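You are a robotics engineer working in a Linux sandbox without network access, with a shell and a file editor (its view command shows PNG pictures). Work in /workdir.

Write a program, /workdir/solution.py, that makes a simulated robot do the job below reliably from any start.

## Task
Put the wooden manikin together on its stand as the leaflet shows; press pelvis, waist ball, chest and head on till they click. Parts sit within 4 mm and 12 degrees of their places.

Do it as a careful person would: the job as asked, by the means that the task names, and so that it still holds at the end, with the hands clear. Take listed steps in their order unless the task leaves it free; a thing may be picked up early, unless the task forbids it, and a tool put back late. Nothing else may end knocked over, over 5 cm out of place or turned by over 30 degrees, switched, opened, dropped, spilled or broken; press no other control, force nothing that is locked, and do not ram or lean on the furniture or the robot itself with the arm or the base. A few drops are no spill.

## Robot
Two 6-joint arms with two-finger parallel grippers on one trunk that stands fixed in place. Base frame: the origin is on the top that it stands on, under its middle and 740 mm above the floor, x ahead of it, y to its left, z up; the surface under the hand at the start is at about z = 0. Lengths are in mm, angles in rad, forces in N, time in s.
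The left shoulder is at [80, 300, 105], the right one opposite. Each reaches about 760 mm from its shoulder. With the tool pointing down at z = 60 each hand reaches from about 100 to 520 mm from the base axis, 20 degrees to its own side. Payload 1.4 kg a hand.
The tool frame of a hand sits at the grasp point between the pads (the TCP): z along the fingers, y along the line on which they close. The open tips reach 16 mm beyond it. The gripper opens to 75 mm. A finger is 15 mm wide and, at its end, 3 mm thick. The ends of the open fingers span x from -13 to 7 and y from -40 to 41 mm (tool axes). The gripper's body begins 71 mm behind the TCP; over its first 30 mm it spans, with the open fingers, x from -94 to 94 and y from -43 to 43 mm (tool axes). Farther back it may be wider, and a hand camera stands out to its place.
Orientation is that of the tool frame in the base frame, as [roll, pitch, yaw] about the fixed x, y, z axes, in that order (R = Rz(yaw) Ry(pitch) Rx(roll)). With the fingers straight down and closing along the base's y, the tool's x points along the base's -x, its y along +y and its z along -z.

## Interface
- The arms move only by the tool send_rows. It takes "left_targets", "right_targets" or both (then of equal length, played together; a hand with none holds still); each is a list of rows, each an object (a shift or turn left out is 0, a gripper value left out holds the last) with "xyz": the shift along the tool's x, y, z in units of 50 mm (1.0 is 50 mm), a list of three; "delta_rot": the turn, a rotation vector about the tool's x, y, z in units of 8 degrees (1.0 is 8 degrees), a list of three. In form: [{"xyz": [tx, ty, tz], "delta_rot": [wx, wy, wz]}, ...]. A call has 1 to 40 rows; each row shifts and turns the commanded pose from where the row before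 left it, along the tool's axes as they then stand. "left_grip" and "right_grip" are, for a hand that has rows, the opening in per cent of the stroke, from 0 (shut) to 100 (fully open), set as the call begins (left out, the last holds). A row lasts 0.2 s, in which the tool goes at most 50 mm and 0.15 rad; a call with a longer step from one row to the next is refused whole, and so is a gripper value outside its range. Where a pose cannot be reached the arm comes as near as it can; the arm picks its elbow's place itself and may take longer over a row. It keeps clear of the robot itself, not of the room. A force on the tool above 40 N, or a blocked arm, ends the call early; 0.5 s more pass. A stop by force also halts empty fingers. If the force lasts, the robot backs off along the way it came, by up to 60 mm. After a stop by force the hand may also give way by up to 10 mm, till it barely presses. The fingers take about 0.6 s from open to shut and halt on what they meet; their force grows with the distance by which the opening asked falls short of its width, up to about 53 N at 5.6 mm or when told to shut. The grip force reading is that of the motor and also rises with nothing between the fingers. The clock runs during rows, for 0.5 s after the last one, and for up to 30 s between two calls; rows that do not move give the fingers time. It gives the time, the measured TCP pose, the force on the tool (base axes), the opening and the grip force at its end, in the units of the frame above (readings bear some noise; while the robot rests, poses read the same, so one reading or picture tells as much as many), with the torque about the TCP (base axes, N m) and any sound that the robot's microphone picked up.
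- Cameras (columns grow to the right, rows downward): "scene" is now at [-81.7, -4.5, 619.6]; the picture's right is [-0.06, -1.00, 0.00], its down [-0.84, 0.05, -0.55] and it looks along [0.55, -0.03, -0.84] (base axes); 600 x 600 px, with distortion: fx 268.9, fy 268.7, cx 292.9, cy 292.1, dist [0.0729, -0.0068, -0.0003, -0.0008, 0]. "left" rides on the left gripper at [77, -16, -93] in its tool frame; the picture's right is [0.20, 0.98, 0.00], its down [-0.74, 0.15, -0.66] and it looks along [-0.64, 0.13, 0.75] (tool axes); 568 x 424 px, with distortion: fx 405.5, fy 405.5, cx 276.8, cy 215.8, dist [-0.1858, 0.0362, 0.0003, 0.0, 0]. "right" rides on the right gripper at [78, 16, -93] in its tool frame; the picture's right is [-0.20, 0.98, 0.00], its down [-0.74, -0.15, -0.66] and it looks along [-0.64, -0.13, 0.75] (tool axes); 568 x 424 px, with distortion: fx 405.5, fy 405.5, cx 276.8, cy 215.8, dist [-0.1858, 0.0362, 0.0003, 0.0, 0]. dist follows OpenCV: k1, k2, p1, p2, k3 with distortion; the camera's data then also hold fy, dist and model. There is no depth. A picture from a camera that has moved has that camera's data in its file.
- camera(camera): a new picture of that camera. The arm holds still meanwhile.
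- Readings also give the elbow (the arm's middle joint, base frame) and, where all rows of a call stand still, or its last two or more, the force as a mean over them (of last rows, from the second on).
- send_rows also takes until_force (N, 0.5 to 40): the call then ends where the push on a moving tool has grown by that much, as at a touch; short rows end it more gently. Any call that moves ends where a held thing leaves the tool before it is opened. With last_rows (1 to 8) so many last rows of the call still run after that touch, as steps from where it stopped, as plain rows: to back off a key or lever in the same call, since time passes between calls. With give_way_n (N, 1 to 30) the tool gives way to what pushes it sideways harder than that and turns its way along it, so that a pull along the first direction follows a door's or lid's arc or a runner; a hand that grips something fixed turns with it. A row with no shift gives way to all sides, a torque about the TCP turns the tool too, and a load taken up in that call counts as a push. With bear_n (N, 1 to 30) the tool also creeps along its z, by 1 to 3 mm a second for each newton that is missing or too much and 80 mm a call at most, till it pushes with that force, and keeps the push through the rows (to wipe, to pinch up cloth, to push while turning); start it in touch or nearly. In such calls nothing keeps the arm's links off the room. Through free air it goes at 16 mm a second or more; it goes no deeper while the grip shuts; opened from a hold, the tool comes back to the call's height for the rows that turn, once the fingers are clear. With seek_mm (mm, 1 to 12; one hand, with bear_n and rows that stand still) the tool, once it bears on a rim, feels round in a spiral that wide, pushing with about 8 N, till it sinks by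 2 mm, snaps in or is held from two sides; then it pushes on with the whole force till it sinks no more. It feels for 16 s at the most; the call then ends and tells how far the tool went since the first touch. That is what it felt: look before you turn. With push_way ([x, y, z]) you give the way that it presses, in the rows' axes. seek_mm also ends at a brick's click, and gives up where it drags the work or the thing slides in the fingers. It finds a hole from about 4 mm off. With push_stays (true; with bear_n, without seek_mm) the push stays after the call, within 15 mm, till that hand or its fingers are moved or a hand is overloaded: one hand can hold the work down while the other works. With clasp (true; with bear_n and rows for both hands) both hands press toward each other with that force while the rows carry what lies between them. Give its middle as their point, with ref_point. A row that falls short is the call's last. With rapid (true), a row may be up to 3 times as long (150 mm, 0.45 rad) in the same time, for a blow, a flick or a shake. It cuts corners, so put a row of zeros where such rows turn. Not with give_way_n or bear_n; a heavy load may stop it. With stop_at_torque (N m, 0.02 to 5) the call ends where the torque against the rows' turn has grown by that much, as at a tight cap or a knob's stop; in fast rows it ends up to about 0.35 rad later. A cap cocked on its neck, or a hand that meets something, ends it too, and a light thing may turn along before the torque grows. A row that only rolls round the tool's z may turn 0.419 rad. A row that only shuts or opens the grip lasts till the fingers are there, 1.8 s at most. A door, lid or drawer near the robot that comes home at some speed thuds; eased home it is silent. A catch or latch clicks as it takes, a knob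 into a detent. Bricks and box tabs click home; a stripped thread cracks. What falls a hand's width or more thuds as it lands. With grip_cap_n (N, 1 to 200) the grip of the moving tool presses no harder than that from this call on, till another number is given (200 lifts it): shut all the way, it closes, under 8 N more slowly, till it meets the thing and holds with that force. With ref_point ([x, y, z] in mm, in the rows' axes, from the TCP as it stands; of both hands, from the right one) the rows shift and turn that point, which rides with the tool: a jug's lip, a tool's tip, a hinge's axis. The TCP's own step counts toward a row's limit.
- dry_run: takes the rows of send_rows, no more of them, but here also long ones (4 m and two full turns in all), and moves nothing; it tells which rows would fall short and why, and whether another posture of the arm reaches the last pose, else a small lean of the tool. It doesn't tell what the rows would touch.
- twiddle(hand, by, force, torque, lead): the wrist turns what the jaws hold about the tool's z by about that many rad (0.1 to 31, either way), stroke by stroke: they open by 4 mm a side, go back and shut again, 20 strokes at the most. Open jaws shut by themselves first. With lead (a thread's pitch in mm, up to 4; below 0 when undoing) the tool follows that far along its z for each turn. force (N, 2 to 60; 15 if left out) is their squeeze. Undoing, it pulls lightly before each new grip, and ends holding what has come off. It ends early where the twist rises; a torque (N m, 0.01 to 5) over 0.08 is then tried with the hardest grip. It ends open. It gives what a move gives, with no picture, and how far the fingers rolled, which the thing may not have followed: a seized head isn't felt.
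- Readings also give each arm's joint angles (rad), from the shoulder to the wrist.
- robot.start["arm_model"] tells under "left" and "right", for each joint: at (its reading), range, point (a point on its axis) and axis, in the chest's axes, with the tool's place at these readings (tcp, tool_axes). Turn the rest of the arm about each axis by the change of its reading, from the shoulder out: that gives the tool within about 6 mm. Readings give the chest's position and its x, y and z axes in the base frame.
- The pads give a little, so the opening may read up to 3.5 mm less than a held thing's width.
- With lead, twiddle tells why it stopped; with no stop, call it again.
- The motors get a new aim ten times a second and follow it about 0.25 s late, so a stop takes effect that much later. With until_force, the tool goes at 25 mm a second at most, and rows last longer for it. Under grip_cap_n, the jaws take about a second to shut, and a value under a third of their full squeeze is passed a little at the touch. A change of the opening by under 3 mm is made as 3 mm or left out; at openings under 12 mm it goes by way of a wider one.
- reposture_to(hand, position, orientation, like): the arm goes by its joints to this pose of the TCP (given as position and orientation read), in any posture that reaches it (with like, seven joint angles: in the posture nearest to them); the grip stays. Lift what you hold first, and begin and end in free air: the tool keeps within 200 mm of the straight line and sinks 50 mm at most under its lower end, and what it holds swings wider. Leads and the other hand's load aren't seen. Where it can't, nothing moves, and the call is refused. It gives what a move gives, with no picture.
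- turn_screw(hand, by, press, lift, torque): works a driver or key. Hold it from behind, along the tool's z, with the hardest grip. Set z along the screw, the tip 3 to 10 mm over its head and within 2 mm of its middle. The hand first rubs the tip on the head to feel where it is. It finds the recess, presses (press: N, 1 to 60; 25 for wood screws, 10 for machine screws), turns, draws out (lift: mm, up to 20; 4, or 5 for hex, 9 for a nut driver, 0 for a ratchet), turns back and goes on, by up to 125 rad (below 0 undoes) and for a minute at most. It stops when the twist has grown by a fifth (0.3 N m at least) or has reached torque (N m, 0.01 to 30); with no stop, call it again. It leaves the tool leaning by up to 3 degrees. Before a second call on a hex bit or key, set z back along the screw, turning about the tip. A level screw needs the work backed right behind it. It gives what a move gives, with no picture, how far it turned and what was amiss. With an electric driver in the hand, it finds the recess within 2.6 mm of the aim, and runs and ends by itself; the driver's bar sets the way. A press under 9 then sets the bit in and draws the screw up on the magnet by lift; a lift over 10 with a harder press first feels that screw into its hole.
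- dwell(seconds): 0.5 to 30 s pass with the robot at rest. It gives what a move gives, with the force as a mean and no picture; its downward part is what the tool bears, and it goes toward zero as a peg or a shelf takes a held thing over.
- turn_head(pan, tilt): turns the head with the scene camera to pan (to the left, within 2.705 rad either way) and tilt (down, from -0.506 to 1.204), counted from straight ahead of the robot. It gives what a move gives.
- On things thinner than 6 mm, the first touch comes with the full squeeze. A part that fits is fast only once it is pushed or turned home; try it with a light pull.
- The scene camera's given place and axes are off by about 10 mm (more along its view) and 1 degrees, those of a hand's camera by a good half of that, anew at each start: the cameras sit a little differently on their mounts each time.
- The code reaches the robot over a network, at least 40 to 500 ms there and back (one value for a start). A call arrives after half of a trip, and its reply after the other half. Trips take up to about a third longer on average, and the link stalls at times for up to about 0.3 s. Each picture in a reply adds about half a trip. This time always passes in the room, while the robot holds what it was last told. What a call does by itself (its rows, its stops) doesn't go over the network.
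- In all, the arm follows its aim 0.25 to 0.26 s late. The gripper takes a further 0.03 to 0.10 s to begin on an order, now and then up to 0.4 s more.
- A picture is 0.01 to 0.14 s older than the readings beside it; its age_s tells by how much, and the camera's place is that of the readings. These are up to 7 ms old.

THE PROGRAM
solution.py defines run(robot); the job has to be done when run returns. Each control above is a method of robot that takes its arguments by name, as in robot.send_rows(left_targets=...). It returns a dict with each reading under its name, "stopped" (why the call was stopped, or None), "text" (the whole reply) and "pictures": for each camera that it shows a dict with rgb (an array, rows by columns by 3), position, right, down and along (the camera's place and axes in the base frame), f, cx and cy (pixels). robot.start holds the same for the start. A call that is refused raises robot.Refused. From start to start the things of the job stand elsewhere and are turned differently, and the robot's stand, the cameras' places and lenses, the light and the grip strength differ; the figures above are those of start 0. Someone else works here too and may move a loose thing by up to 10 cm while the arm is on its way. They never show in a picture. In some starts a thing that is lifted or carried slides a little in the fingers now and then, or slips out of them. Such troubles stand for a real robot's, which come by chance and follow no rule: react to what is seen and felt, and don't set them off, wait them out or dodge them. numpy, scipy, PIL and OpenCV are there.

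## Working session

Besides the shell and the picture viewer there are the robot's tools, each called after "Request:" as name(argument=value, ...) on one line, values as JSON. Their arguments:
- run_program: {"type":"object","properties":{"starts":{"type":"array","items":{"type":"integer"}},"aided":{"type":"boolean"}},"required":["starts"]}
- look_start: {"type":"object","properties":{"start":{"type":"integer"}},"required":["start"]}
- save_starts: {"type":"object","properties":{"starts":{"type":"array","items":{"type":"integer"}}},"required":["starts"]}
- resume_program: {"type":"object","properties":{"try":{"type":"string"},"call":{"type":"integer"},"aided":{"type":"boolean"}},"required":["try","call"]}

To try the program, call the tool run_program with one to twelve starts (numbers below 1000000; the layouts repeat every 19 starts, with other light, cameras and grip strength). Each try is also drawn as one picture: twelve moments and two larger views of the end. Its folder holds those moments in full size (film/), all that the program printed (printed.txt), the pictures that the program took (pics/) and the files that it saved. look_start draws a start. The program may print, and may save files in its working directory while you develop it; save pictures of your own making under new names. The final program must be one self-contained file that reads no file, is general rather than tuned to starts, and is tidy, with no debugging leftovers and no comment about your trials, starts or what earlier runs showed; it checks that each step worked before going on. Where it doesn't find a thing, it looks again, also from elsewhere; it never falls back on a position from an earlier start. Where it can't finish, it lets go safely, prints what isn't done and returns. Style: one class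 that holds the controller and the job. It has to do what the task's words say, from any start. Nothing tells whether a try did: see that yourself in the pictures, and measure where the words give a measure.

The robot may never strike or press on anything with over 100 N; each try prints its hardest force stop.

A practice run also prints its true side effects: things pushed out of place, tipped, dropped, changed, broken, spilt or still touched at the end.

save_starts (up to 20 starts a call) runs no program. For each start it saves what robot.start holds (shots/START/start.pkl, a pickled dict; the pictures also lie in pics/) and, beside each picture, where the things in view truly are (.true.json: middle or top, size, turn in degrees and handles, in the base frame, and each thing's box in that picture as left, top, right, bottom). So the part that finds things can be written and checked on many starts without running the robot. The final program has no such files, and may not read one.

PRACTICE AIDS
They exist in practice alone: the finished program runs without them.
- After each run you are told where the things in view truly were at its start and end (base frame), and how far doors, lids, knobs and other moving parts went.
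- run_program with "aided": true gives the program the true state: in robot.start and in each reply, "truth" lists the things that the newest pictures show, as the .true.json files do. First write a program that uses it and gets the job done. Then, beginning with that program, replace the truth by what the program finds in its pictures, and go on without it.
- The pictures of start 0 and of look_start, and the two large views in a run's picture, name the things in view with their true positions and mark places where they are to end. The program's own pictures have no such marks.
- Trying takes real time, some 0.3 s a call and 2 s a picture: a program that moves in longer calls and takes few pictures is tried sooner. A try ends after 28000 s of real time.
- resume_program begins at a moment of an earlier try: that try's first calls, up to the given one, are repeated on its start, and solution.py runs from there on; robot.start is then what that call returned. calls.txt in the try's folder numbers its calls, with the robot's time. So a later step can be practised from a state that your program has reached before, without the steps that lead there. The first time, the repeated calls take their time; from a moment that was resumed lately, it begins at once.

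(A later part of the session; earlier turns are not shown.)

```bash
cd /workdir/dev; cat src/70_planning.py
```

```text
    # ------------------------------------------------------------ planning

    def seat_pose(self, seat):
        return self.figure.pose @ seat_on_stand(seat)

    def staleness(self, hand, joints):
        """A cost for postures like those that a hand has already tried since the last part went on."""
        return sum(2 * np.exp(-(np.nan_to_num(joint_span(joints, tried)) / 120) ** 2) for tried in self.arms[hand].tried)

    def pose_costs(self, hand, tools, gaps, manner, balls=None):
        """What it costs to take or leave something at each of some tool poses; infinite where that cannot be done.

        Without balls only the table and the arm's reach are minded. A hand that already holds a part
        makes do with less room.
        """
        holds = self.arms[hand].held is not None
        slack, costs = max(manner.slack, 4.0 * holds), np.full(len(tools), np.inf)
        keep = np.nonzero(tools[:, 2, 2] < 0.35 + slack / 20)[0]
        keep = keep[joint_room(solve_joints(hand, tools[keep])) > 0]
        heights = self.headroom(hand, tools[keep], gaps[keep]) + slack / 4 + 3.5 * holds
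        keep, heights = keep[heights > 0.4], heights[heights > 0.4]
        if not len(keep):
            return costs
        stages = [tools[keep] @ shift(UP * -manner.standoff * share) for share in (0, 0.5, 1)]
        stages.append(shift(UP * manner.rise) @ tools[keep] @ shift(UP * -manner.back))
        joints = np.array([self.joints_for(hand, stage) for stage in stages]).reshape(4, -1, 6)
        ease, room = (joint_room(joints) + np.c_[[0, 0.03, 0.1, 0]]).min(0), np.full(len(keep), AMPLE_ROOM)
        balls = None if balls is None else np.r_[balls, self.link_cover(OTHER[hand], PARK)]
        for stage, stricter in zip(joints, (0, 0, slack * 0.8, 0)) if balls is not None else ():
            alive = (ease > 0.06 - slack / 100) & (room > 1.5 - slack)
            if alive.any():
                clear = self.clearance(hand, stage[alive], gaps[keep][alive], balls)
                room[alive] = np.minimum(room[alive], clear - stricter)
        costs[keep] = np.where((ease > 0.06 - slack / 100) & (room > 1.5 - slack), 1.5 * (1 - ease / 0.35).clip(0) ** 2
                               + 3 * (1 - room / 9).clip(0) ** 2 + (2 - heights).clip(0), np.inf)
        alive = np.isfinite(costs[keep])
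        keep, joints = keep[alive], joints[0, alive]
        if len(keep):
            costs[keep] += self.staleness(hand, joints) + 6 * (1 - guard_room(hand, joints, gaps[keep]) / 25).clip(0)
        return costs

    def grasp_costs(self, hand, kind, pose, manner, wanted=True, balls=None, grasps=None):
        """The cost of each grasp with a part at a pose, for each of the part's spins."""
        grasps = grasps or kind.grasps
        costs = np.full((len(grasps.poses), len(kind.spins)), np.inf)
        i, j = np.nonzero(np.broadcast_to(wanted & (grasps.fit | (manner is not FITTING)), costs.shape[::-1]).T)
        tools = (pose @ kind.spins)[j] @ grasps.poses[i]
        costs[i, j] = self.pose_costs(hand, tools, opening(grasps.widths[i], manner), manner, balls)
        if manner is FITTING:
            pixels = project(self.mount(hand), (inverse(tools) @ pose)[:, :3, 3])[0]
            steepness = unit((pose - tools @ self.mount(hand))[:, :3, 3])[:, 2]
            costs[i, j] += 5 * steepness ** 2 + (np.abs(pixels - CENTRE) > 0.7 * CENTRE).any(1)
        else:
            costs[i, j] += 0.6 * (1 + tools[:, 2, 2])
        return costs

    def taking_costs(self, thing, manner):
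        """For each hand, what it costs to take a thing with each grasp and spin."""
        balls = self.obstacles(thing)
        grasps = thing.kind.grasps
        return {hand: self.grasp_costs(hand, thing.kind, thing.pose, manner, grasps.fit | self.on_table(thing), balls)
                - grasps.worth[:, None] for hand in HANDS}

    def fitting_costs(self, thing, goals):
        """For each hand, what it costs to fit a part at the best of some goals with each grasp."""
        balls = self.obstacles(thing)
        return {hand: np.min([self.grasp_costs(hand, thing.kind, goal, FITTING, balls=balls).min(1) for goal in goals], 0)
                for hand in HANDS if goals}

    def plan_direct(self, thing, taking, onward, purpose):
        """The cheapest grasp for a thing, given what each costs to take and to go on with."""
        kind, totals = thing.kind, np.array([taking[hand] + onward[hand][:, None] for hand in HANDS])
        side, number, spin = np.unravel_index(totals.argmin(), totals.shape)
        return Record(cost=totals.min(), hand=HANDS[side], thing=thing, purpose=purpose, width=kind.grasps.widths[number],
                      grasp=kind.spins[spin] @ kind.grasps.poses[number])

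    def plan_stopover(self, thing, taking, fitting):
        """The cheapest grasp with which to put a thing down more handily."""
        balls, (poses, costs) = self.obstacles(thing), self.stopovers(thing, fitting)
        onward = {hand: np.full(len(taking[hand]), np.inf) for hand in HANDS}
        costs, best = costs + STOPOVER_COST + 2 * thing.stopovers, np.inf
        for k, hand in product(costs.argsort(), HANDS):
            wanted = taking[hand].min(1) + costs[k] < best - 0.5
            if wanted.any():
                wanted[(taking[hand].min(1) + self.grasp_costs(hand, thing.kind, poses[k], LEAVING, wanted).min(1))
                       .argsort()[200 // len(thing.kind.spins):]] = False
                leaving = self.grasp_costs(hand, thing.kind, poses[k], LEAVING, wanted, balls).min(1) + costs[k]
                if (taking[hand].min(1) + leaving).min() < best: thing.goal = poses[k]  #D
                onward[hand] = np.minimum(onward[hand], leaving)
                best = min(best, (taking[hand].min(1) + leaving).min())
        return self.plan_direct(thing, taking, onward, "put down")

    def plan_handover(self, thing, giver, grasps, widths, costs, fitting):
        """How a hand that holds a part with one of some grasps can pass it to the other hand for fitting.

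        Gives the giving hand's plan, with its joint readings at the meeting and the other hand's plan.
        """
        kind, taker, best = thing.kind, OTHER[giver], Record(cost=np.inf)
        onward = np.where(kind.grasps.widths > THIN, fitting[taker] - kind.grasps.worth, np.inf)
        if not np.isfinite(costs).any() or not np.isfinite(onward).any():
            return best
        i, j = (self.chance.choice(len(each), 3000, p=softmax(-each / 1.5)) for each in (costs, onward))
        takes = self.chance.choice(kind.spins, 3000) @ kind.grasps.poses[j]
        relative, totals = inverse(grasps[i]) @ takes, costs[i] + onward[j] + HANDOVER_COST
        pairs = np.nonzero(relative[:, 2, 2] < 0.1)[0][:500]
        rooms = np.array([hands_room(giver, relative[k], widths[i[k]], kind.grasps.widths[j[k]]) for k in pairs])
        totals[pairs] += 3 * (1 - rooms / 10).clip(0) ** 2
        pairs = pairs[rooms > 2]
        tools = make_pose(Rotation.random(12000, self.chance).as_matrix(), self.chance.uniform(MEETING_LOW, MEETING_HIGH, (12000, 3)))
        tools = tools[joint_room(solve_joints(giver, tools)) > 0.25]
        balls = self.obstacles(thing)
        for k in pairs[totals[pairs].argsort()][:60]:
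            if totals[k] > best.cost:
                break
            ease = joint_room(solve_joints(taker, tools @ relative[k]))
            for tool in tools[(-ease).argsort()[:min(8, (ease > 0.2).sum())]]:
                giving = self.joints_for(giver, tool @ shift(np.outer([0, -MEETING.standoff], UP)))
                taking = self.joints_for(taker, tool @ relative[k] @ shift(np.outer([0, -MEETING.standoff], UP)))
                if (joint_room(np.r_[giving, taking]).min() > 0.15
                        and self.clearance(giver, giving, OPEN_GAP, balls, carry(inverse(grasps[i[k]]), kind.rough_skin)).min() > 10
                        and self.clearance(taker, taking, OPEN_GAP, balls).min() > 10
                        and self.clearance(taker, taking[1:], OPEN_GAP, self.arm_cover(giver, giving[0])).min() > 2):
                    best = Record(cost=totals[k], hand=giver, thing=thing, purpose="hand over", width=widths[i[k]],
                                  grasp=grasps[i[k]], joints=giving[0],
                                  then=Record(hand=taker, thing=thing, purpose="fit", manner=MEETING,
                                              width=kind.grasps.widths[j[k]], grasp=takes[k]))
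                    break
        return best

    def plan_part(self, thing, goals, tight):
        """The cheapest way to begin taking a loose part to one of some goals, or else just to a free spot."""
        manner = ((UNHOOKING, PRISING), (PICKING, SQUEEZING))[int(self.on_table(thing))][tight]
        kind, taking = thing.kind, self.taking_costs(thing, manner)
        if not np.isfinite([*taking.values()]).any():
            return Record(cost=np.inf)
        fitting = self.fitting_costs(thing, goals)
        plans = [self.plan_direct(thing, taking, fitting, "fit")] if goals else []
        if not plans or plans[0].cost > STOPOVER_COST + 2:
            plans.append(self.plan_stopover(thing, taking, fitting))
        if goals and min(plan.cost for plan in plans) > HANDOVER_COST + 2:
            grasps = (kind.spins @ kind.grasps.poses[:, None]).reshape(-1, 4, 4)
            plans += [self.plan_handover(thing, hand, grasps, kind.grasps.widths.repeat(len(kind.spins)), taking[hand].ravel(), fitting)
                      for hand in HANDS]
        return Record(**vars(min(plans, key=lambda plan: plan.cost)), manner=manner)

    def pushing_poses(self, hand, thing, stroke, count=30000):
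        """Random tool poses with the fingertips behind a thing, at each stage of a stroke. The tool turns with the arm."""
        middle, points, way = middle_of(thing), carry(thing.pose, thing.kind.rough_skin), unit(stroke)
        behind, aside, height, roll = self.chance.uniform((0, -9, 4, 0), (18, 9, 14, 2 * np.pi), (count, 4)).T
        tips = middle - np.outer(behind + ((middle - points) @ way).max(), way) + np.outer(aside, np.cross(way, UP))
        tips[:, 2] = points[:, 2].min() + height
        tips = tips + np.outer([0, 0.2, 0.5, 1], stroke)[:, None]
        x, y, _ = np.moveaxis(tips - arm_foot(hand), -1, 0)
        leans = about(2, np.arctan2(y, x)) @ turn(self.chance.normal(0, (0.5, 0.5, 0), (count, 3)))
        return make_pose(leans @ about(2, roll) @ about(1, np.pi), tips) @ shift(UP * -FINGER_CORNERS[:, 2].max())

    def plan_push(self, thing):
        """How shut fingers can push a part along the table to where a hand gets at it, or None."""
        kind, points, balls = thing.kind, carry(thing.pose, thing.kind.rough_skin), self.obstacles(thing)
        lengths, offers = np.arange(0, 91, 10), []
        for way in about(2, np.arange(36) * np.pi / 18)[..., 0]:
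            track = points + np.outer(lengths, way)[:, None]
            rooms = np.array([(cdist(stage, balls[:, :3]) - balls[:, 3]).min() for stage in track])
            free = (rooms > min(rooms[0], 3) - 1) & ((track[..., 2] - self.floor(track, -3)).min(1) > -3)
            length = (lengths * np.minimum.accumulate(free & (track[..., 0].min(1) > 40))).max()
            pose = shift(0.8 * length * way) @ thing.pose
            cost = min(self.grasp_costs(hand, kind, pose, SQUEEZING, kind.grasps.worth >= MAKESHIFT, balls).min() for hand in HANDS)
            if length and np.isfinite(cost):
                offers.append((cost, way * (length + 10)))
        for (_, stroke), hand in product(sorted(offers, key=lambda offer: offer[0]), HANDS):
            stages = self.pushing_poses(hand, thing, stroke)
            costs = np.zeros(stages.shape[1])
            for tools, in_the_way in zip(stages, (self.obstacles(), balls, balls, balls)):
                keep = np.isfinite(costs)
                costs[keep] += self.pose_costs(hand, tools[keep], np.zeros(keep.sum()), PUSHING, in_the_way)
            if np.isfinite(costs.min()):
                log('push options',np.isfinite(costs).sum(),costs.min())  #D
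                return Record(hand=hand, thing=thing, tools=stages[:, costs.argmin()], stroke=stroke)
        return None

    def free_spots(self, thing):
        """Places on the table with room round them, before the stand and to either side of it."""
        places = np.mgrid[130:430:10, -270:230:10].reshape(2, -1).T
        balls = self.obstacles(thing)
        balls = balls[balls[:, 2] < 120]
        distance, nearest = cKDTree(balls[:, :2]).query(places)
        on_edge = self.floor(places, 45) != self.floor(places, -45)
        room = np.minimum(distance - balls[nearest, 3], 85) - 100 * on_edge
        spots = np.array([places[(room - 0.2 * np.linalg.norm(places - wish, axis=1)).argmax()]
                          for wish in ((190, 0), (300, 140), (300, -170))])
        return np.c_[spots, self.floor(spots)]

    def retaking_cost(self, kind, pose, onward, balls):
        """The least cost of taking a part anew from a pose, given what it costs each hand to go on with each grasp."""
        least = UNKNOWN_COST + self.chance.random()
        for hand in onward:
            costs = onward[hand] - kind.grasps.worth
            rough = costs + self.grasp_costs(hand, kind, pose, PICKING, costs < least).min(1)
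            wanted = rough < np.sort(rough)[60 // len(kind.spins) + 3:].min(initial=least)
            least = min(least, (costs + self.grasp_costs(hand, kind, pose, PICKING, wanted, balls).min(1)).min())
        return least

    def stopovers(self, thing, fitting):
        """Poses in which a part could be put down to be taken anew, and what it costs to go on from each.

        From each it is to go to its seat, or else to stand better. A foot may be left leaning, for it
        settles on its sole.
        """
        kind, balls, spots = thing.kind, self.obstacles(thing), self.free_spots(thing)
        poses, costs, onward = [], [], dict(fitting if thing.pose[2, 2] < 0.97 else {})
        for spot, rotation in product(spots, headings(kind, np.eye(3), 18) if kind is not ARM else ()):
            cost = self.retaking_cost(kind, resting(kind, rotation, spot), fitting, balls)
            for lean in (0, 0.42, -0.42) if kind is FOOT else (0,):
                poses.append(resting(kind, rotation @ about(0, lean), spot))
                costs.append(cost + 2 * abs(lean))
        costs = [min(cost, min(costs) + STOPOVER_COST + 2 + cost / 10) for cost in costs]
        for hand, (pose, cost) in product(onward, zip(poses, costs)):
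            leaving = self.grasp_costs(hand, kind, pose, LEAVING, kind.grasps.fit).min(1)
            onward[hand] = np.minimum(onward[hand], leaving + cost + STOPOVER_COST)
        for spot, rest in product(spots, kind.rests):
            for rotation in headings(kind, rest, 12) if rest[2, 2] < 0.99 else ():
                poses.append(resting(kind, rotation, spot))
                costs.append(self.retaking_cost(kind, poses[-1], onward, balls) + 2 * (1 - rest[2, 2]))
        return poses, np.array(costs)

    def last_resorts(self, hand):
        """Poses just over free spots that the held part gets into with the fingers pointing down."""
        arm = self.arms[hand]
        spots = self.free_spots(arm.held)[:, None] + UP * CRUISING_HEIGHT
        tools = make_pose(about(2, np.arange(12) * np.pi / 6) @ about(1, np.pi), spots).reshape(-1, 4, 4)
        tools[:, 2, 3] -= self.headroom(hand, tools, self.gap(hand), self.load(hand)) - 2
        return tools @ arm.grasp

    def plan_placing(self, hand, goals, manner, extras=0.0):
        """Which of some poses suits the held part as it lies in the fingers: its number, spun form and cost, or None."""
        arm = self.arms[hand]
        kind, balls = arm.held.kind, self.obstacles()
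        grasps = Record(poses=inverse(arm.grasp)[None], widths=np.array([self.gap(hand) + 1.5]), fit=True)
        costs = np.array([self.grasp_costs(hand, kind, goal, manner, balls=balls, grasps=grasps)[0] for goal in goals])
        costs += np.reshape(extras, (-1, 1))
        number, spin = np.unravel_index(costs.argmin(), costs.shape)
        log('placing costs',costs.min(1)[:4],costs.min())  #D
        return Record(number=number, pose=goals[number] @ kind.spins[spin], cost=costs.min()) if np.isfinite(costs.min()) else None

    def camera_posts(self, hand, point, dips, distances, count):
        """Random joint readings at which a hand's camera looks at a point, with the camera's places."""
        heading, roll, nod, shake, dip, distance = self.chance.uniform(
            *zip((0, 2 * np.pi), (0, 2 * np.pi), (-0.33, 0.05), (-0.25, 0.25), dips, distances), (count, 6)).T
        rotations = about(2, heading) @ about(1, np.pi / 2 + dip) @ about(2, roll)
        eyes = point - rotations[..., 2] * distance[:, None]
        tools = make_pose(rotations @ about(0, nod) @ about(1, shake), eyes) @ inverse(self.mount(hand))
        keep = np.nonzero(joint_room(solve_joints(hand, tools)) > 0.14)[0]
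        keep = keep[self.headroom(hand, tools[keep], OPEN_GAP, self.load(hand)) > 20]
        return self.joints_for(hand, tools[keep]), eyes[keep]

    def best_posts(self, hand, point, joints, eyes, costs, balls, screens):
        """Of some posts for a camera, the cheap ones that have room and a clear sight of a point: their numbers and costs."""
        keep = costs.argsort()[:1500]
        keep = keep[self.clearance(hand, joints[keep], OPEN_GAP, balls, self.load(hand)) >= AMPLE_ROOM][:50] if len(keep) else keep
        screens = screens + [(piece, thing.pose, 2.0, thing) for thing in self.things for piece in thing.kind.pieces
                             if thing.pose is not None and not self.holder(thing)
                             and np.linalg.norm((carry(thing.pose, piece.middle) - point)[:2]) > 27]
        marks = point + np.array(list(product((-10, 10), (-14, 14), (-8, 2, 14))))
        for k in keep:
            own_hand = hand_screens(hand, self.links(hand, joints[k])[-1], OPEN_GAP)
            costs[k] += 5 * np.any([hidden_by(piece, carry(inverse(pose), eyes[k]), carry(inverse(pose), marks), margin)
                                    for piece, pose, margin, _ in screens + own_hand], 0).mean()
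        return keep[costs[keep].argsort()]

    def plan_watching(self, hand, point, working, dip, distances):
        """Joint readings, best first, from which a hand's camera sees a point across the other camera's view.

        The other arm is to go through some joint readings, and does its fine work between the first two.
        """
        joints, eyes = self.camera_posts(hand, point, (-0.25, 1.0), distances, 40000)
        other, ways = OTHER[hand], unit(point - eyes)
        other_tool = self.links(other, (working[0] + 2 * working[1]) / 3)[-1]
        other_way = unit(point - (other_tool @ self.mount(other))[:3, 3])
        costs = (3 * (ways @ other_way) ** 2 + 3 * (ways[:, 2] + dip) ** 2 + np.linalg.norm(point - eyes, axis=1) / 120
                 + joint_span(joints, self.joints(hand)) / 1500 + self.staleness(hand, joints))
        balls = np.concatenate([self.obstacles(), *(self.arm_cover(other, stage, 25) for stage in working)])
        keep = self.best_posts(hand, point, joints, eyes, costs, balls, hand_screens(other, other_tool, self.gap(other), PALM))
        log('watch',len(keep),costs[keep][:2],ways[keep[:1]],other_way)  #D
        return joints[keep]

    def plan_viewing(self, point, earlier):
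        """A hand, its joint readings and its camera's place for a view of a point from above, unlike some earlier places."""
        offers = []
        for hand in HANDS:
            joints, eyes = self.camera_posts(hand, point, (0.6, 1.45), (270, 380), 6000)
            costs = (joint_span(joints, self.joints(hand)) / 1200 + (self.arms[hand].held is not None)
                     + (1 - self.headroom(hand, self.links(hand, joints)[-1], OPEN_GAP) / CRUISING_HEIGHT).clip(0) * 5)
            for eye in earlier:
                costs += 3 * np.exp(-(angle_between(eyes - point, eye - point) / 0.5) ** 2)
            offers += [(costs[k], hand, joints[k], eyes[k])
                       for k in self.best_posts(hand, point, joints, eyes, costs, self.obstacles(), [])[:1]]
        if not offers:
            raise Setback("no camera gets a view")
        return min(offers, key=lambda offer: offer[0])[1:]
```

```bash
cd /workdir/dev; cat src/80_handling.py src/90_job.py
```

```text
    # ------------------------------------------------------------ picking up and putting down

    def views_of(self, thing, hand):
        """A view from a hand, and one from the other hand if that holds the thing."""
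        return [self.shoot(hand)] + ([self.shoot(OTHER[hand], LOOSE_VIEW)] if self.arms[OTHER[hand]].held is thing else [])

    def close_on(self, plan):
        """Looks at a thing from close by and shuts the fingers on it. Gives False if it is not where the plan has it."""
        hand, thing, arm = plan.hand, plan.thing, self.arms[plan.hand]
        planned, gap = thing.pose, opening(plan.width, plan.manner)
        arm.tried.append(self.joints_for(hand, planned @ plan.grasp))
        self.set_gap(hand, gap)
        self.travel(hand, self.joints_for(hand, self.standing_off(hand, planned @ plan.grasp, plan.manner)), rest=3)
        self.recheck(self.views_of(thing, hand), thing)
        if thing.pose is None or np.linalg.norm(deviation(thing.pose, planned)[:3]) > 5:
            return False
        thing.pose = nearest_spin(thing.kind, thing.pose, planned)
        self.glide(hand, thing.pose @ plan.grasp @ shift(UP * -plan.manner.standoff * 0.45))
        self.settle(hand, thing.pose @ plan.grasp, 1.6, step=6)
        self.look_closely(plan)
        tool = thing.pose @ plan.grasp
        self.grip(hand, 0, grip_cap_n=GRIP_FORCE)
        if not max(plan.width - 4.5, EMPTY_GAP) < self.gap(hand) < plan.width + 3:
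            self.grip(hand, max(gap, LEAST_GAP))
            self.glide(hand, self.standing_off(hand, tool, plan.manner))
            if not self.holder(thing):
                self.lose(thing)
            raise Setback(f"the fingers missed the {thing.kind.name}")
        arm.held, arm.width, arm.purpose = thing, self.gap(hand), plan.purpose
        arm.grasp = inverse(self.tool(hand)) @ thing.pose
        arm.grasp[1, 3] = inverse(plan.grasp)[1, 3]
        arm.pinched = carry(plan.grasp, PINCH)
        return True

    def look_closely(self, plan):
        """Sees the thing between the open fingers, and shifts the hand if they are not round the right place."""
        hand, thing, before = plan.hand, plan.thing, plan.thing.pose
        views = self.views_of(thing, hand)
        self.refit(views, [expect(thing, (1.0, 1.0, 0.03, 0.05), before)], [before])
        thing.pose = nearest_spin(thing.kind, thing.pose, before) if thing.support > FOUND else before
        log('  close',thing.support,thing.seen,deviation(thing.pose,before)*[1,1,1,57,57,57],deviation(thing.pose@plan.grasp,self.tool(hand))[:3]); self.snap('close',views,[thing],carry(self.tool(hand),UP*0),40)  #D
        if np.linalg.norm(deviation(thing.pose @ plan.grasp, before @ plan.grasp)[:3]) > 1.5:
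            self.settle(hand, thing.pose @ plan.grasp, 1.6, step=6)

    def draw_off(self, hand, rise):
        """Raises the held part. Where it binds on its peg or in its socket, it is eased back and rocked as it rises."""
        arm, tool = self.arms[hand], self.tool(hand)
        start, part = arm.aim, arm.held
        for sway in (0, 0.02, 0.03, 0.04, 0.05, 0.06):
            shares = np.linspace(0, 1, 21 if sway else 5)[1:, None]
            leans = sway * np.sin(shares * (26, 18, 22) + self.chance.uniform(0, 7, 3)) * (1 - shares ** 4)
            self.send(hand, [nudge(start, step) for step in np.c_[shares * UP * rise, leans]], 2)
            log('  drawn',deviation(self.tool(hand),tool)*[1,1,1,57,57,57])  #D
            if self.tool(hand)[2, 3] > tool[2, 3] + rise - 10:
                return
            self.send(hand, [start], 1)
            self.ease(hand, -UP, 2.0)
        self.let_go(hand, LEAVING)
        raise Setback(f"the {part.kind.name} does not come off")

    def pick(self, plan):
        """Takes a loose part up and sees how it lies in the fingers. One that is not as expected is to be put down."""
        hand, part, manner = plan.hand, plan.thing, plan.manner
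        if not self.close_on(plan):
            return
        raised, part.haunt = shift(UP * manner.rise) @ part.pose @ plan.grasp, part.pose
        lay = self.on_table(part)
        if not lay:
            self.draw_off(hand, PRISING.rise)
        self.glide(hand, raised, step=6, rest=2)
        if manner.back:
            self.glide(hand, raised @ shift(UP * -manner.back), step=6, rest=2)
        self.follow_load(hand, [self.shoot(hand)], thorough=lay)
        if part.seen > 40 and part.support < DOUBTFUL:
            self.arms[hand].purpose = "put down"

    def push(self, plan):
        """Pushes a part slowly along the table. Where it has got to is then to be looked for."""
        hand, part, (start, *stages) = plan.hand, plan.thing, plan.tools
        self.arms[hand].tried.append(self.joints_for(hand, start))
        self.set_gap(hand, 0)
        self.travel(hand, self.joints_for(hand, self.standing_off(hand, start, PUSHING)), rest=2)
        self.settle(hand, start, 1.6, step=6)
        part.pose = shift(0.7 * plan.stroke) @ part.pose
        self.lose(part)
        for tool in stages:
            self.glide(hand, tool, step=3)
        self.glide(hand, self.standing_off(hand, shift(-5 * unit(plan.stroke)) @ stages[-1], PUSHING))
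        self.travel(hand, PARK)
        self.set_gap(hand, OPEN_GAP)

    def hand_over(self, plan):
        """Holds a part out to the other hand, and lets go once that has it."""
        giver, taker = plan.hand, plan.then.hand
        self.travel(giver, plan.joints, rest=2)
        self.follow_load(giver, [self.shoot(giver)])
        plan.thing.pose = self.tool(giver) @ self.arms[giver].grasp
        slid = deviation(plan.thing.pose @ plan.then.grasp, self.tool(giver) @ inverse(plan.grasp) @ plan.then.grasp)
        if np.linalg.norm(slid * (1, 1, 1, 25, 25, 25)) < 3 and self.close_on(plan.then):
            self.let_go(giver, MEETING)
            self.follow_load(taker, [self.shoot(taker), self.shoot(giver, LOOSE_VIEW)])

    def follow_load(self, hand, views, others=(), thorough=True):
        """Finds how the held part lies in the fingers. It may have turned or slid, but stays midway between them."""
        arm, tool = self.arms[hand], self.tool(hand)
        pads = tool @ make_pose(about(0, np.pi / 2), PINCH)
        centred = tool @ shift(carry(arm.grasp, arm.pinched) * (0, -1, 0)) @ arm.grasp
        flat_sided = arm.held.kind.symmetry == 2 and arm.width > THIN
        part = expect(arm.held, (2, 0.5, 0.01 if flat_sided else 0.04, 0.12), centred, pads)
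        turned = pads @ make_pose(about(2, [0, 0.17, -0.17, 0.35, -0.35])) @ inverse(pads) @ part.pose
        guesses = [*turned, *shift(np.outer([-5, -10, -15], UP)) @ part.pose]
        self.refit(views, [part, *others], guesses if thorough else guesses[:1])
        log('  in hand',deviation(part.pose,tool@arm.grasp)*[1,1,1,57,57,57],part.support,part.seen,'side',carry(inverse(tool)@part.pose,arm.pinched)[1],*[(t.support.round(2),t.seen,(deviation(t.pose,t.prior)*[1,1,1,57,57,57]).round(1)) for t in others]); self.snap('held',views,[part,*others],carry(part.pose,UP*8),None if part.kind is not ARM else 45)  #D
        if part.support > STILL_THERE:
            arm.grasp = inverse(tool) @ part.pose

    def find_load(self, hand):
        """Finds how a part hangs that has slid through the fingers till they caught a thinner place of it."""
        arm, tool = self.arms[hand], self.tool(hand)
        part, points = arm.held, arm.held.kind.skin
        arm.width, arm.purpose = self.gap(hand), "put down"
        layers = [points[np.abs(points[:, 2] - height) <= 2.5] @ arm.grasp[:3, :3].T for height in np.unique(5 * np.round(points[:, 2] / 5))]
        layers.sort(key=lambda layer: abs(np.ptp(layer[:, 1]) - arm.width - 1))
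        guesses = [tool @ make_pose(about(1, swing), UP * depth) @ make_pose(arm.grasp[:3, :3], -layer.mean(0))
                   for layer, swing, depth in product(layers[:3], sorted(np.linspace(-1.5, 1.5, 11), key=abs), (11, 3))]
        views = [self.shoot(hand)]
        self.refit(views, [expect(part, (3, 3, 0.15, 0.15))], guesses)
        log('  hanging',part.support,part.seen,(inverse(tool)@part.pose)[:3].ravel()); self.snap('hang',views,[part])  #D
        arm.grasp = inverse(tool) @ (part.pose if part.support > DOUBTFUL else guesses[0])
        arm.pinched = carry(inverse(arm.grasp), PINCH)

    def let_go(self, hand, manner):
        """Takes the push off, opens the fingers and draws the hand back."""
        arm, tool = self.arms[hand], self.tool(hand)
        part, arm.trim = arm.held, UP * arm.trim[2].clip(0, 4)
        self.glide(hand, tool, step=6)
        part.pose, arm.held = self.tool(hand) @ arm.grasp, None
        self.grip(hand, max(opening(self.gap(hand) + 1.5, manner), LEAST_GAP))
        self.glide(hand, self.standing_off(hand, shift(UP * 4) @ tool, manner), step=7, rest=2)

    def put_down(self, hand, pose):
        """Sets the held part down on the table and looks how it has come to rest."""
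        arm = self.arms[hand]
        part = arm.held
        self.travel(hand, self.joints_for(hand, shift(UP * LIFT) @ pose @ inverse(arm.grasp)), rest=2)
        self.follow_load(hand, [self.shoot(hand)])
        self.settle(hand, shift(UP * 5) @ pose @ inverse(arm.grasp), 2.0, step=6)
        self.ease(hand, -UP * ((self.tool(hand) @ arm.grasp - pose)[2, 3] + 4))
        self.let_go(hand, LEAVING)
        pose = upright(pose, self.floor(pose[:3, 3])) if pose[2, 2] > 0.9 else pose
        part.pose, part.stopovers = make_pose(pose[:3, :3], (*part.pose[:2, 3], pose[2, 3])), part.stopovers + 1
        self.recheck([self.shoot(hand)], part)

    # ------------------------------------------------------------ fitting a part

    def both_views(self, hand):
        """A view from the working hand and one from the watching hand."""
        expect(self.figure, (1.5, 0.8, 0.004, 0.015), upright(self.figure.pose, BOARD_TOP))
        return [self.shoot(hand), self.shoot(OTHER[hand], LOOSE_VIEW)]

    def line_up(self, hand, seat):
        """Brings the held part to just over its peg, going by both cameras."""
        arm = self.arms[hand]
        for attempt in range(5):
            self.follow_load(hand, self.both_views(hand), [self.figure], thorough=attempt < 2)
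            if self.figure.support < STILL_THERE / 2:
                self.lose(self.figure)
                raise Setback("the stand is not where it was")
            pose = self.tool(hand) @ arm.grasp
            goal = shift(UP * (seat.lead + HOVER)) @ nearest_spin(seat.kind, self.seat_pose(seat), pose)
            miss = deviation(goal, pose)
            log('  miss',miss*[1,1,1,57,57,57])  #D
            if attempt and np.linalg.norm(miss * (1, 1, 0.3, 35, 35, 30)) < 1.5 + 0.2 * attempt:
                return
            self.settle(hand, goal @ inverse(arm.grasp), 1.0, step=4)

    def offset(self, hand, seat):
        """Where the held part is from its seat."""
        return (self.tool(hand) @ self.arms[hand].grasp - self.seat_pose(seat))[:3, 3]

    def is_on(self, hand, seat):
        return self.offset(hand, seat)[2] < max(seat.lead / 2, seat.kind.tight + 1.2)

    def feel_down(self, hand, seat):
        """Lowers the held part in steps that keep it over its seat, stirring where it sticks. Gives whether it went on."""
        offset, stalls = self.offset(hand, seat), 0
        for _ in range(14):
            entered = offset[2] < seat.lead - 3
            if offset[2] < max(seat.kind.tight, 1.0) or stalls > 3:
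                break
            depth = max(offset[2] + 0.5, 3) if entered else 1.5 if stalls else 3.0
            self.ease(hand, np.r_[np.clip(-0.7 * offset[:2], -1.5, 1.5), -depth], 1.2 + 0.6 * stalls)
            before, offset = offset, self.offset(hand, seat)
            stalls = stalls + 1 if before[2] - offset[2] < 0.8 and offset[2] < seat.lead + 1 else 0
            log('  down',offset,stalls)  #D
        return self.is_on(hand, seat)

    def insert(self, hand, seat):
        """Lets the held part down over its peg, lining it up anew if it stays on the tip. Gives whether it went on."""
        for _ in range(3):
            self.line_up(hand, seat)
            above = self.arms[hand].aim
            if self.feel_down(hand, seat):
                self.follow_load(hand, self.both_views(hand), [self.figure])
                log('  seated',self.offset(hand, seat))  #D
                if self.is_on(hand, seat):
                    return True
            self.ease(hand, deviation(shift(UP * 6) @ above, self.arms[hand].aim)[:3])
        return False

    def press(self, hand, seat):
        """Pushes the held part straight down, harder and harder, till it clicks.

        The joints are springs, so each is commanded past its place by what its share of the push takes.
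        """
        arm, start = self.arms[hand], self.offset(hand, seat)
        resting_joints, trim = solve_joints(hand, arm.aim), arm.trim
        ways, points = joint_axes(hand, self.links(hand, self.joints(hand)))
        levers = np.cross(ways, self.seat_pose(seat)[:3, 3] - points)
        unread = JOINT_SAG[:, None] / 1000 * levers
        give, push = levers / JOINT_STIFFNESS[:, None] + unread, np.zeros(3)
        self.grip(hand, 0, grip_cap_n=200)
        for force in PRESS_FORCES:
            slip = self.offset(hand, seat) + levers.T @ unread @ push - start * (1, 1, 0)
            log('  press',push,slip,self.reading.get(hand+'_mean force'),self.clicked)  #D
            if self.clicked or np.linalg.norm(slip[:2]) > 5 or slip[2] < -8:
                break
            push = np.r_[0.5 * slip[:2], force]
            self.follow(hand, [resting_joints - give @ push], step=6, rest=2)
        self.follow(hand, [resting_joints], step=12, rest=1)
        arm.trim = trim

    def approach(self, hand, seat, goal):
        """Takes the held part high over its seat, and the other hand's camera to a post from which it can watch."""
        arm, watcher = self.arms[hand], OTHER[hand]
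        tool = goal @ inverse(arm.grasp)
        over = self.joints_for(hand, shift(np.outer(FITTING.rise + np.arange(0, 25, 4), UP)) @ tool)
        roomy = (joint_room(over) > 0.08) & (self.clearance(hand, np.nan_to_num(over), self.gap(hand), self.obstacles()) > 3)
        stages = [over[np.nonzero(roomy)[0].max(initial=0)], *self.joints_for(hand, np.array([tool, self.standing_off(hand, tool, FITTING)]))]
        self.set_gap(watcher, OPEN_GAP)
        self.travel(hand, stages[0], rest=1)
        point, dip = goal[:3, 3] + UP * seat.lead, 0.8 if seat.kind is ARM else 0.05
        for distances in ((170, 300), (280, 420)):
            for joints in self.plan_watching(watcher, point, stages, dip, distances)[:20:4]:
                path = self.find_path(watcher, self.joints(watcher), joints)
                if path:
                    self.arms[watcher].tried.append(joints)
                    return self.follow(watcher, path, rest=3)

    def fit_part(self, hand, seat, goal):
        """Puts the held part on its seat, presses it home if it is to click, and lets go."""
        part, self.clicked = self.arms[hand].held, False
        for _ in range(2):
            self.approach(hand, seat, goal)
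            if self.insert(hand, seat):
                break
        else:
            self.arms[hand].purpose = "put down"
            raise Setback(f"the {seat.name} does not go on")
        for _ in range(3):
            if part.kind.tight and not self.clicked:
                self.press(hand, seat)
        self.let_go(hand, FITTING)
        self.confirm(hand, seat, part)

    def confirm(self, hand, seat, part):
        """Looks whether a part that was let go sits on its seat. If so, it belongs to the figure from now on."""
        pose = nearest_spin(part.kind, self.seat_pose(seat), part.pose)
        views = self.both_views(hand)
        expect(part, (0.5, 1.0, 0.015, 0.1), pose)
        self.refit(views, [part, self.figure], shift(np.outer([0, 4, 8], UP)) @ pose)
        miss = deviation(nearest_spin(part.kind, part.pose, self.seat_pose(seat)), self.seat_pose(seat))
        log('LEFT',seat.name,miss*[1,1,1,57,57,57],part.support,part.seen,self.clicked); self.snap('left',views,[part,self.figure],carry(part.pose,UP*8),45)  #D
        if part.support < STILL_THERE and not self.clicked:
            part.pose = pose
            self.lose(part)
        elif self.clicked or np.linalg.norm(miss[:2]) < 3 and miss[2] < 1.5 + part.kind.tight and np.linalg.norm(miss[3:]) < 0.15:
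            seat.pose, seat.fast = seat_on_stand(seat), self.clicked or not part.kind.tight
            self.things.remove(part)
            self.figure.kind = figure_kind(self.seats)
            if self.emptied_seats(views):
                self.clues.append(self.figure.pose[:3, 3])
            for arm in self.arms.values():
                arm.tried, arm.barred = [], []

    # ------------------------------------------------------------ the job

    def look_round(self):
        """Raises both arms, calibrates them and finds the kit."""
        self.things = []
        for hand in HANDS:
            if self.tool(hand)[2, 3] < UNSEEN_HEIGHT:
                self.follow(hand, [self.joints(hand) - (0, 0.35, 0, 0, 0, 0)])
            self.travel(hand, PARK)
        views = self.survey()
        self.keep_survey(views)  #D
        self.find_kit(views, self.calibrate(views))
        self.things += [make_thing(kind) for kind in LOOSE_KINDS]
        unclear = self.find_loose(views, carry(self.board, (-140, 0, 0))[:2], np.array([280, 420]))
        self.clues = unclear if self.missing() else []
        self.furnish()

    def take_next(self, kind, goals):
        """Picks up a part of a kind. If no hand gets at one, what is in its way is taken away or it is pushed clear."""
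        loose = [thing for thing in self.things if thing.kind.rests and thing.pose is not None]
        wanted = [thing for thing in loose if thing.kind is kind]
        near = sorted((min(np.linalg.norm(middle_of(thing) - middle_of(each)) for each in wanted), number)
                      for number, thing in enumerate(loose) if thing.kind.name not in (kind.name, ARM.name) and thing.stopovers < 2)
        choices = [(wanted, goals)] + [([loose[number]], []) for distance, number in near if distance < 130]
        for (things, aims), tight in product(choices, (False, True)):
            plan = min((self.plan_part(thing, aims, tight) for thing in things), key=lambda plan: plan.cost)
            if np.isfinite(plan.cost):
                log('PLAN',plan.thing.kind.name,plan.hand,plan.purpose,plan.manner.spare,plan.cost,plan.thing.pose[:3,3],plan.width,plan.grasp[:3,3],plan.grasp[:3,2])  #D
                return self.pick(plan)
        for plan in map(self.plan_push, filter(self.on_table, wanted)):
            if plan:
                log('PLAN push',plan.hand,plan.stroke,carry(plan.tools[0],UP*16),plan.tools[0,:3,2])  #D
                return self.push(plan)
        raise Setback(f"no hand gets at the {kind.name}")

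    def deliver(self, hand, seats):
        """Fits the held part to one of some seats. If the grasp does not allow that, it is passed on or put down."""
        arm, part = self.arms[hand], self.arms[hand].held
        goals = [self.seat_pose(seat) for seat in seats if seat.kind is part.kind]
        found = arm.purpose == "fit" and self.plan_placing(hand, goals, FITTING)
        if found:
            return self.fit_part(hand, seats[found.number], found.pose)
        fitting = self.fitting_costs(part, goals)
        poses, costs = self.stopovers(part, fitting)
        found = self.plan_placing(hand, poses, LEAVING, costs + STOPOVER_COST + 2 * part.stopovers)
        if goals and (arm.purpose != "put down" or not found):
            plan = self.plan_handover(part, hand, inverse(arm.grasp)[None], [self.gap(hand) + 1.5], np.zeros(1), fitting)
            log('handover',plan.cost,'put down',found and found.cost)  #D
            if plan.cost < (found.cost if found else np.inf):
                return self.hand_over(plan)
        found = found or self.plan_placing(hand, self.last_resorts(hand), LEAVING)
        if not found:
            raise Setback(f"there is no place to put the {part.kind.name} down")
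        self.put_down(hand, found.pose)

    def advance(self, seats):
        """Makes the next move towards filling some seats of one kind."""
        holding = [hand for hand in HANDS if self.arms[hand].held]
        needed = [thing for thing in self.missing() if thing is self.figure or seats and thing.kind is seats[0].kind]
        if len(holding) > 1:
            self.let_go(min(holding, key=lambda hand: self.arms[hand].purpose == "fit"), MEETING)
        elif self.clues:
            self.search()
            if not self.missing():
                self.clues = []
                self.furnish()
        elif needed:
            self.clues = [np.array([x, y, 0.0]) for x, y in product((200, 420), (250, -50, -350))]
            raise Setback(f"the {needed[0].kind.name} is not to be seen")
        elif holding:
            self.deliver(holding[0], seats)
        else:
            self.take_next(seats[0].kind, [self.seat_pose(seat) for seat in seats])

    def take_stock(self):
        """After a setback, finds out whether the hands still hold their parts."""
        for hand, arm in self.arms.items():
            if arm.held:
                self.reading = self.robot.dwell(seconds=1.0)
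            if self.has_lost_hold(hand) and self.gap(hand) > EMPTY_GAP:
                self.find_load(hand)
            elif self.has_lost_hold(hand):
                part, arm.held = arm.held, None
                if not self.holder(part):
                    part.pose = self.tool(hand) @ arm.grasp
                    self.lose(part, fallen=True)

    def finish(self):
        """Puts down what is still held, takes the hands away and tells how far the job has got."""
        for hand, arm in self.arms.items():
            with suppress(Setback, self.robot.Refused):
                if arm.held:
                    arm.purpose = "put down"
                    self.deliver(hand, [])
            with suppress(Setback, self.robot.Refused):
                self.travel(hand, PARK)
        undone = [seat.name + (" is not on" if seat.pose is None else " has not clicked") for seat in self.seats if not seat.fast]
        print("Not done: the " + ", the ".join(undone) + "." if undone else "The manikin is put together.")

    def build(self):
        setbacks = []
        for _ in range(MOST_MOVES):
            empty = [seat for seat in self.seats if seat.pose is None]
            if not empty and not self.clues or setbacks.count(len(empty)) >= MOST_SETBACKS:
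                break
            self.checkpoint()  #D
            try:
                if self.figure is None:
                    self.look_round()
                else:
                    self.advance([seat for seat in empty if seat.kind is empty[0].kind])
            except (Setback, self.robot.Refused) as setback:
                print("Setback:", setback)
                log('SETBACK',setback); self.count_setback()  #D
                setbacks.append(len(empty))
                self.take_stock()
        self.finish()


def run(robot):
    ManikinBuilder(robot).build()
```

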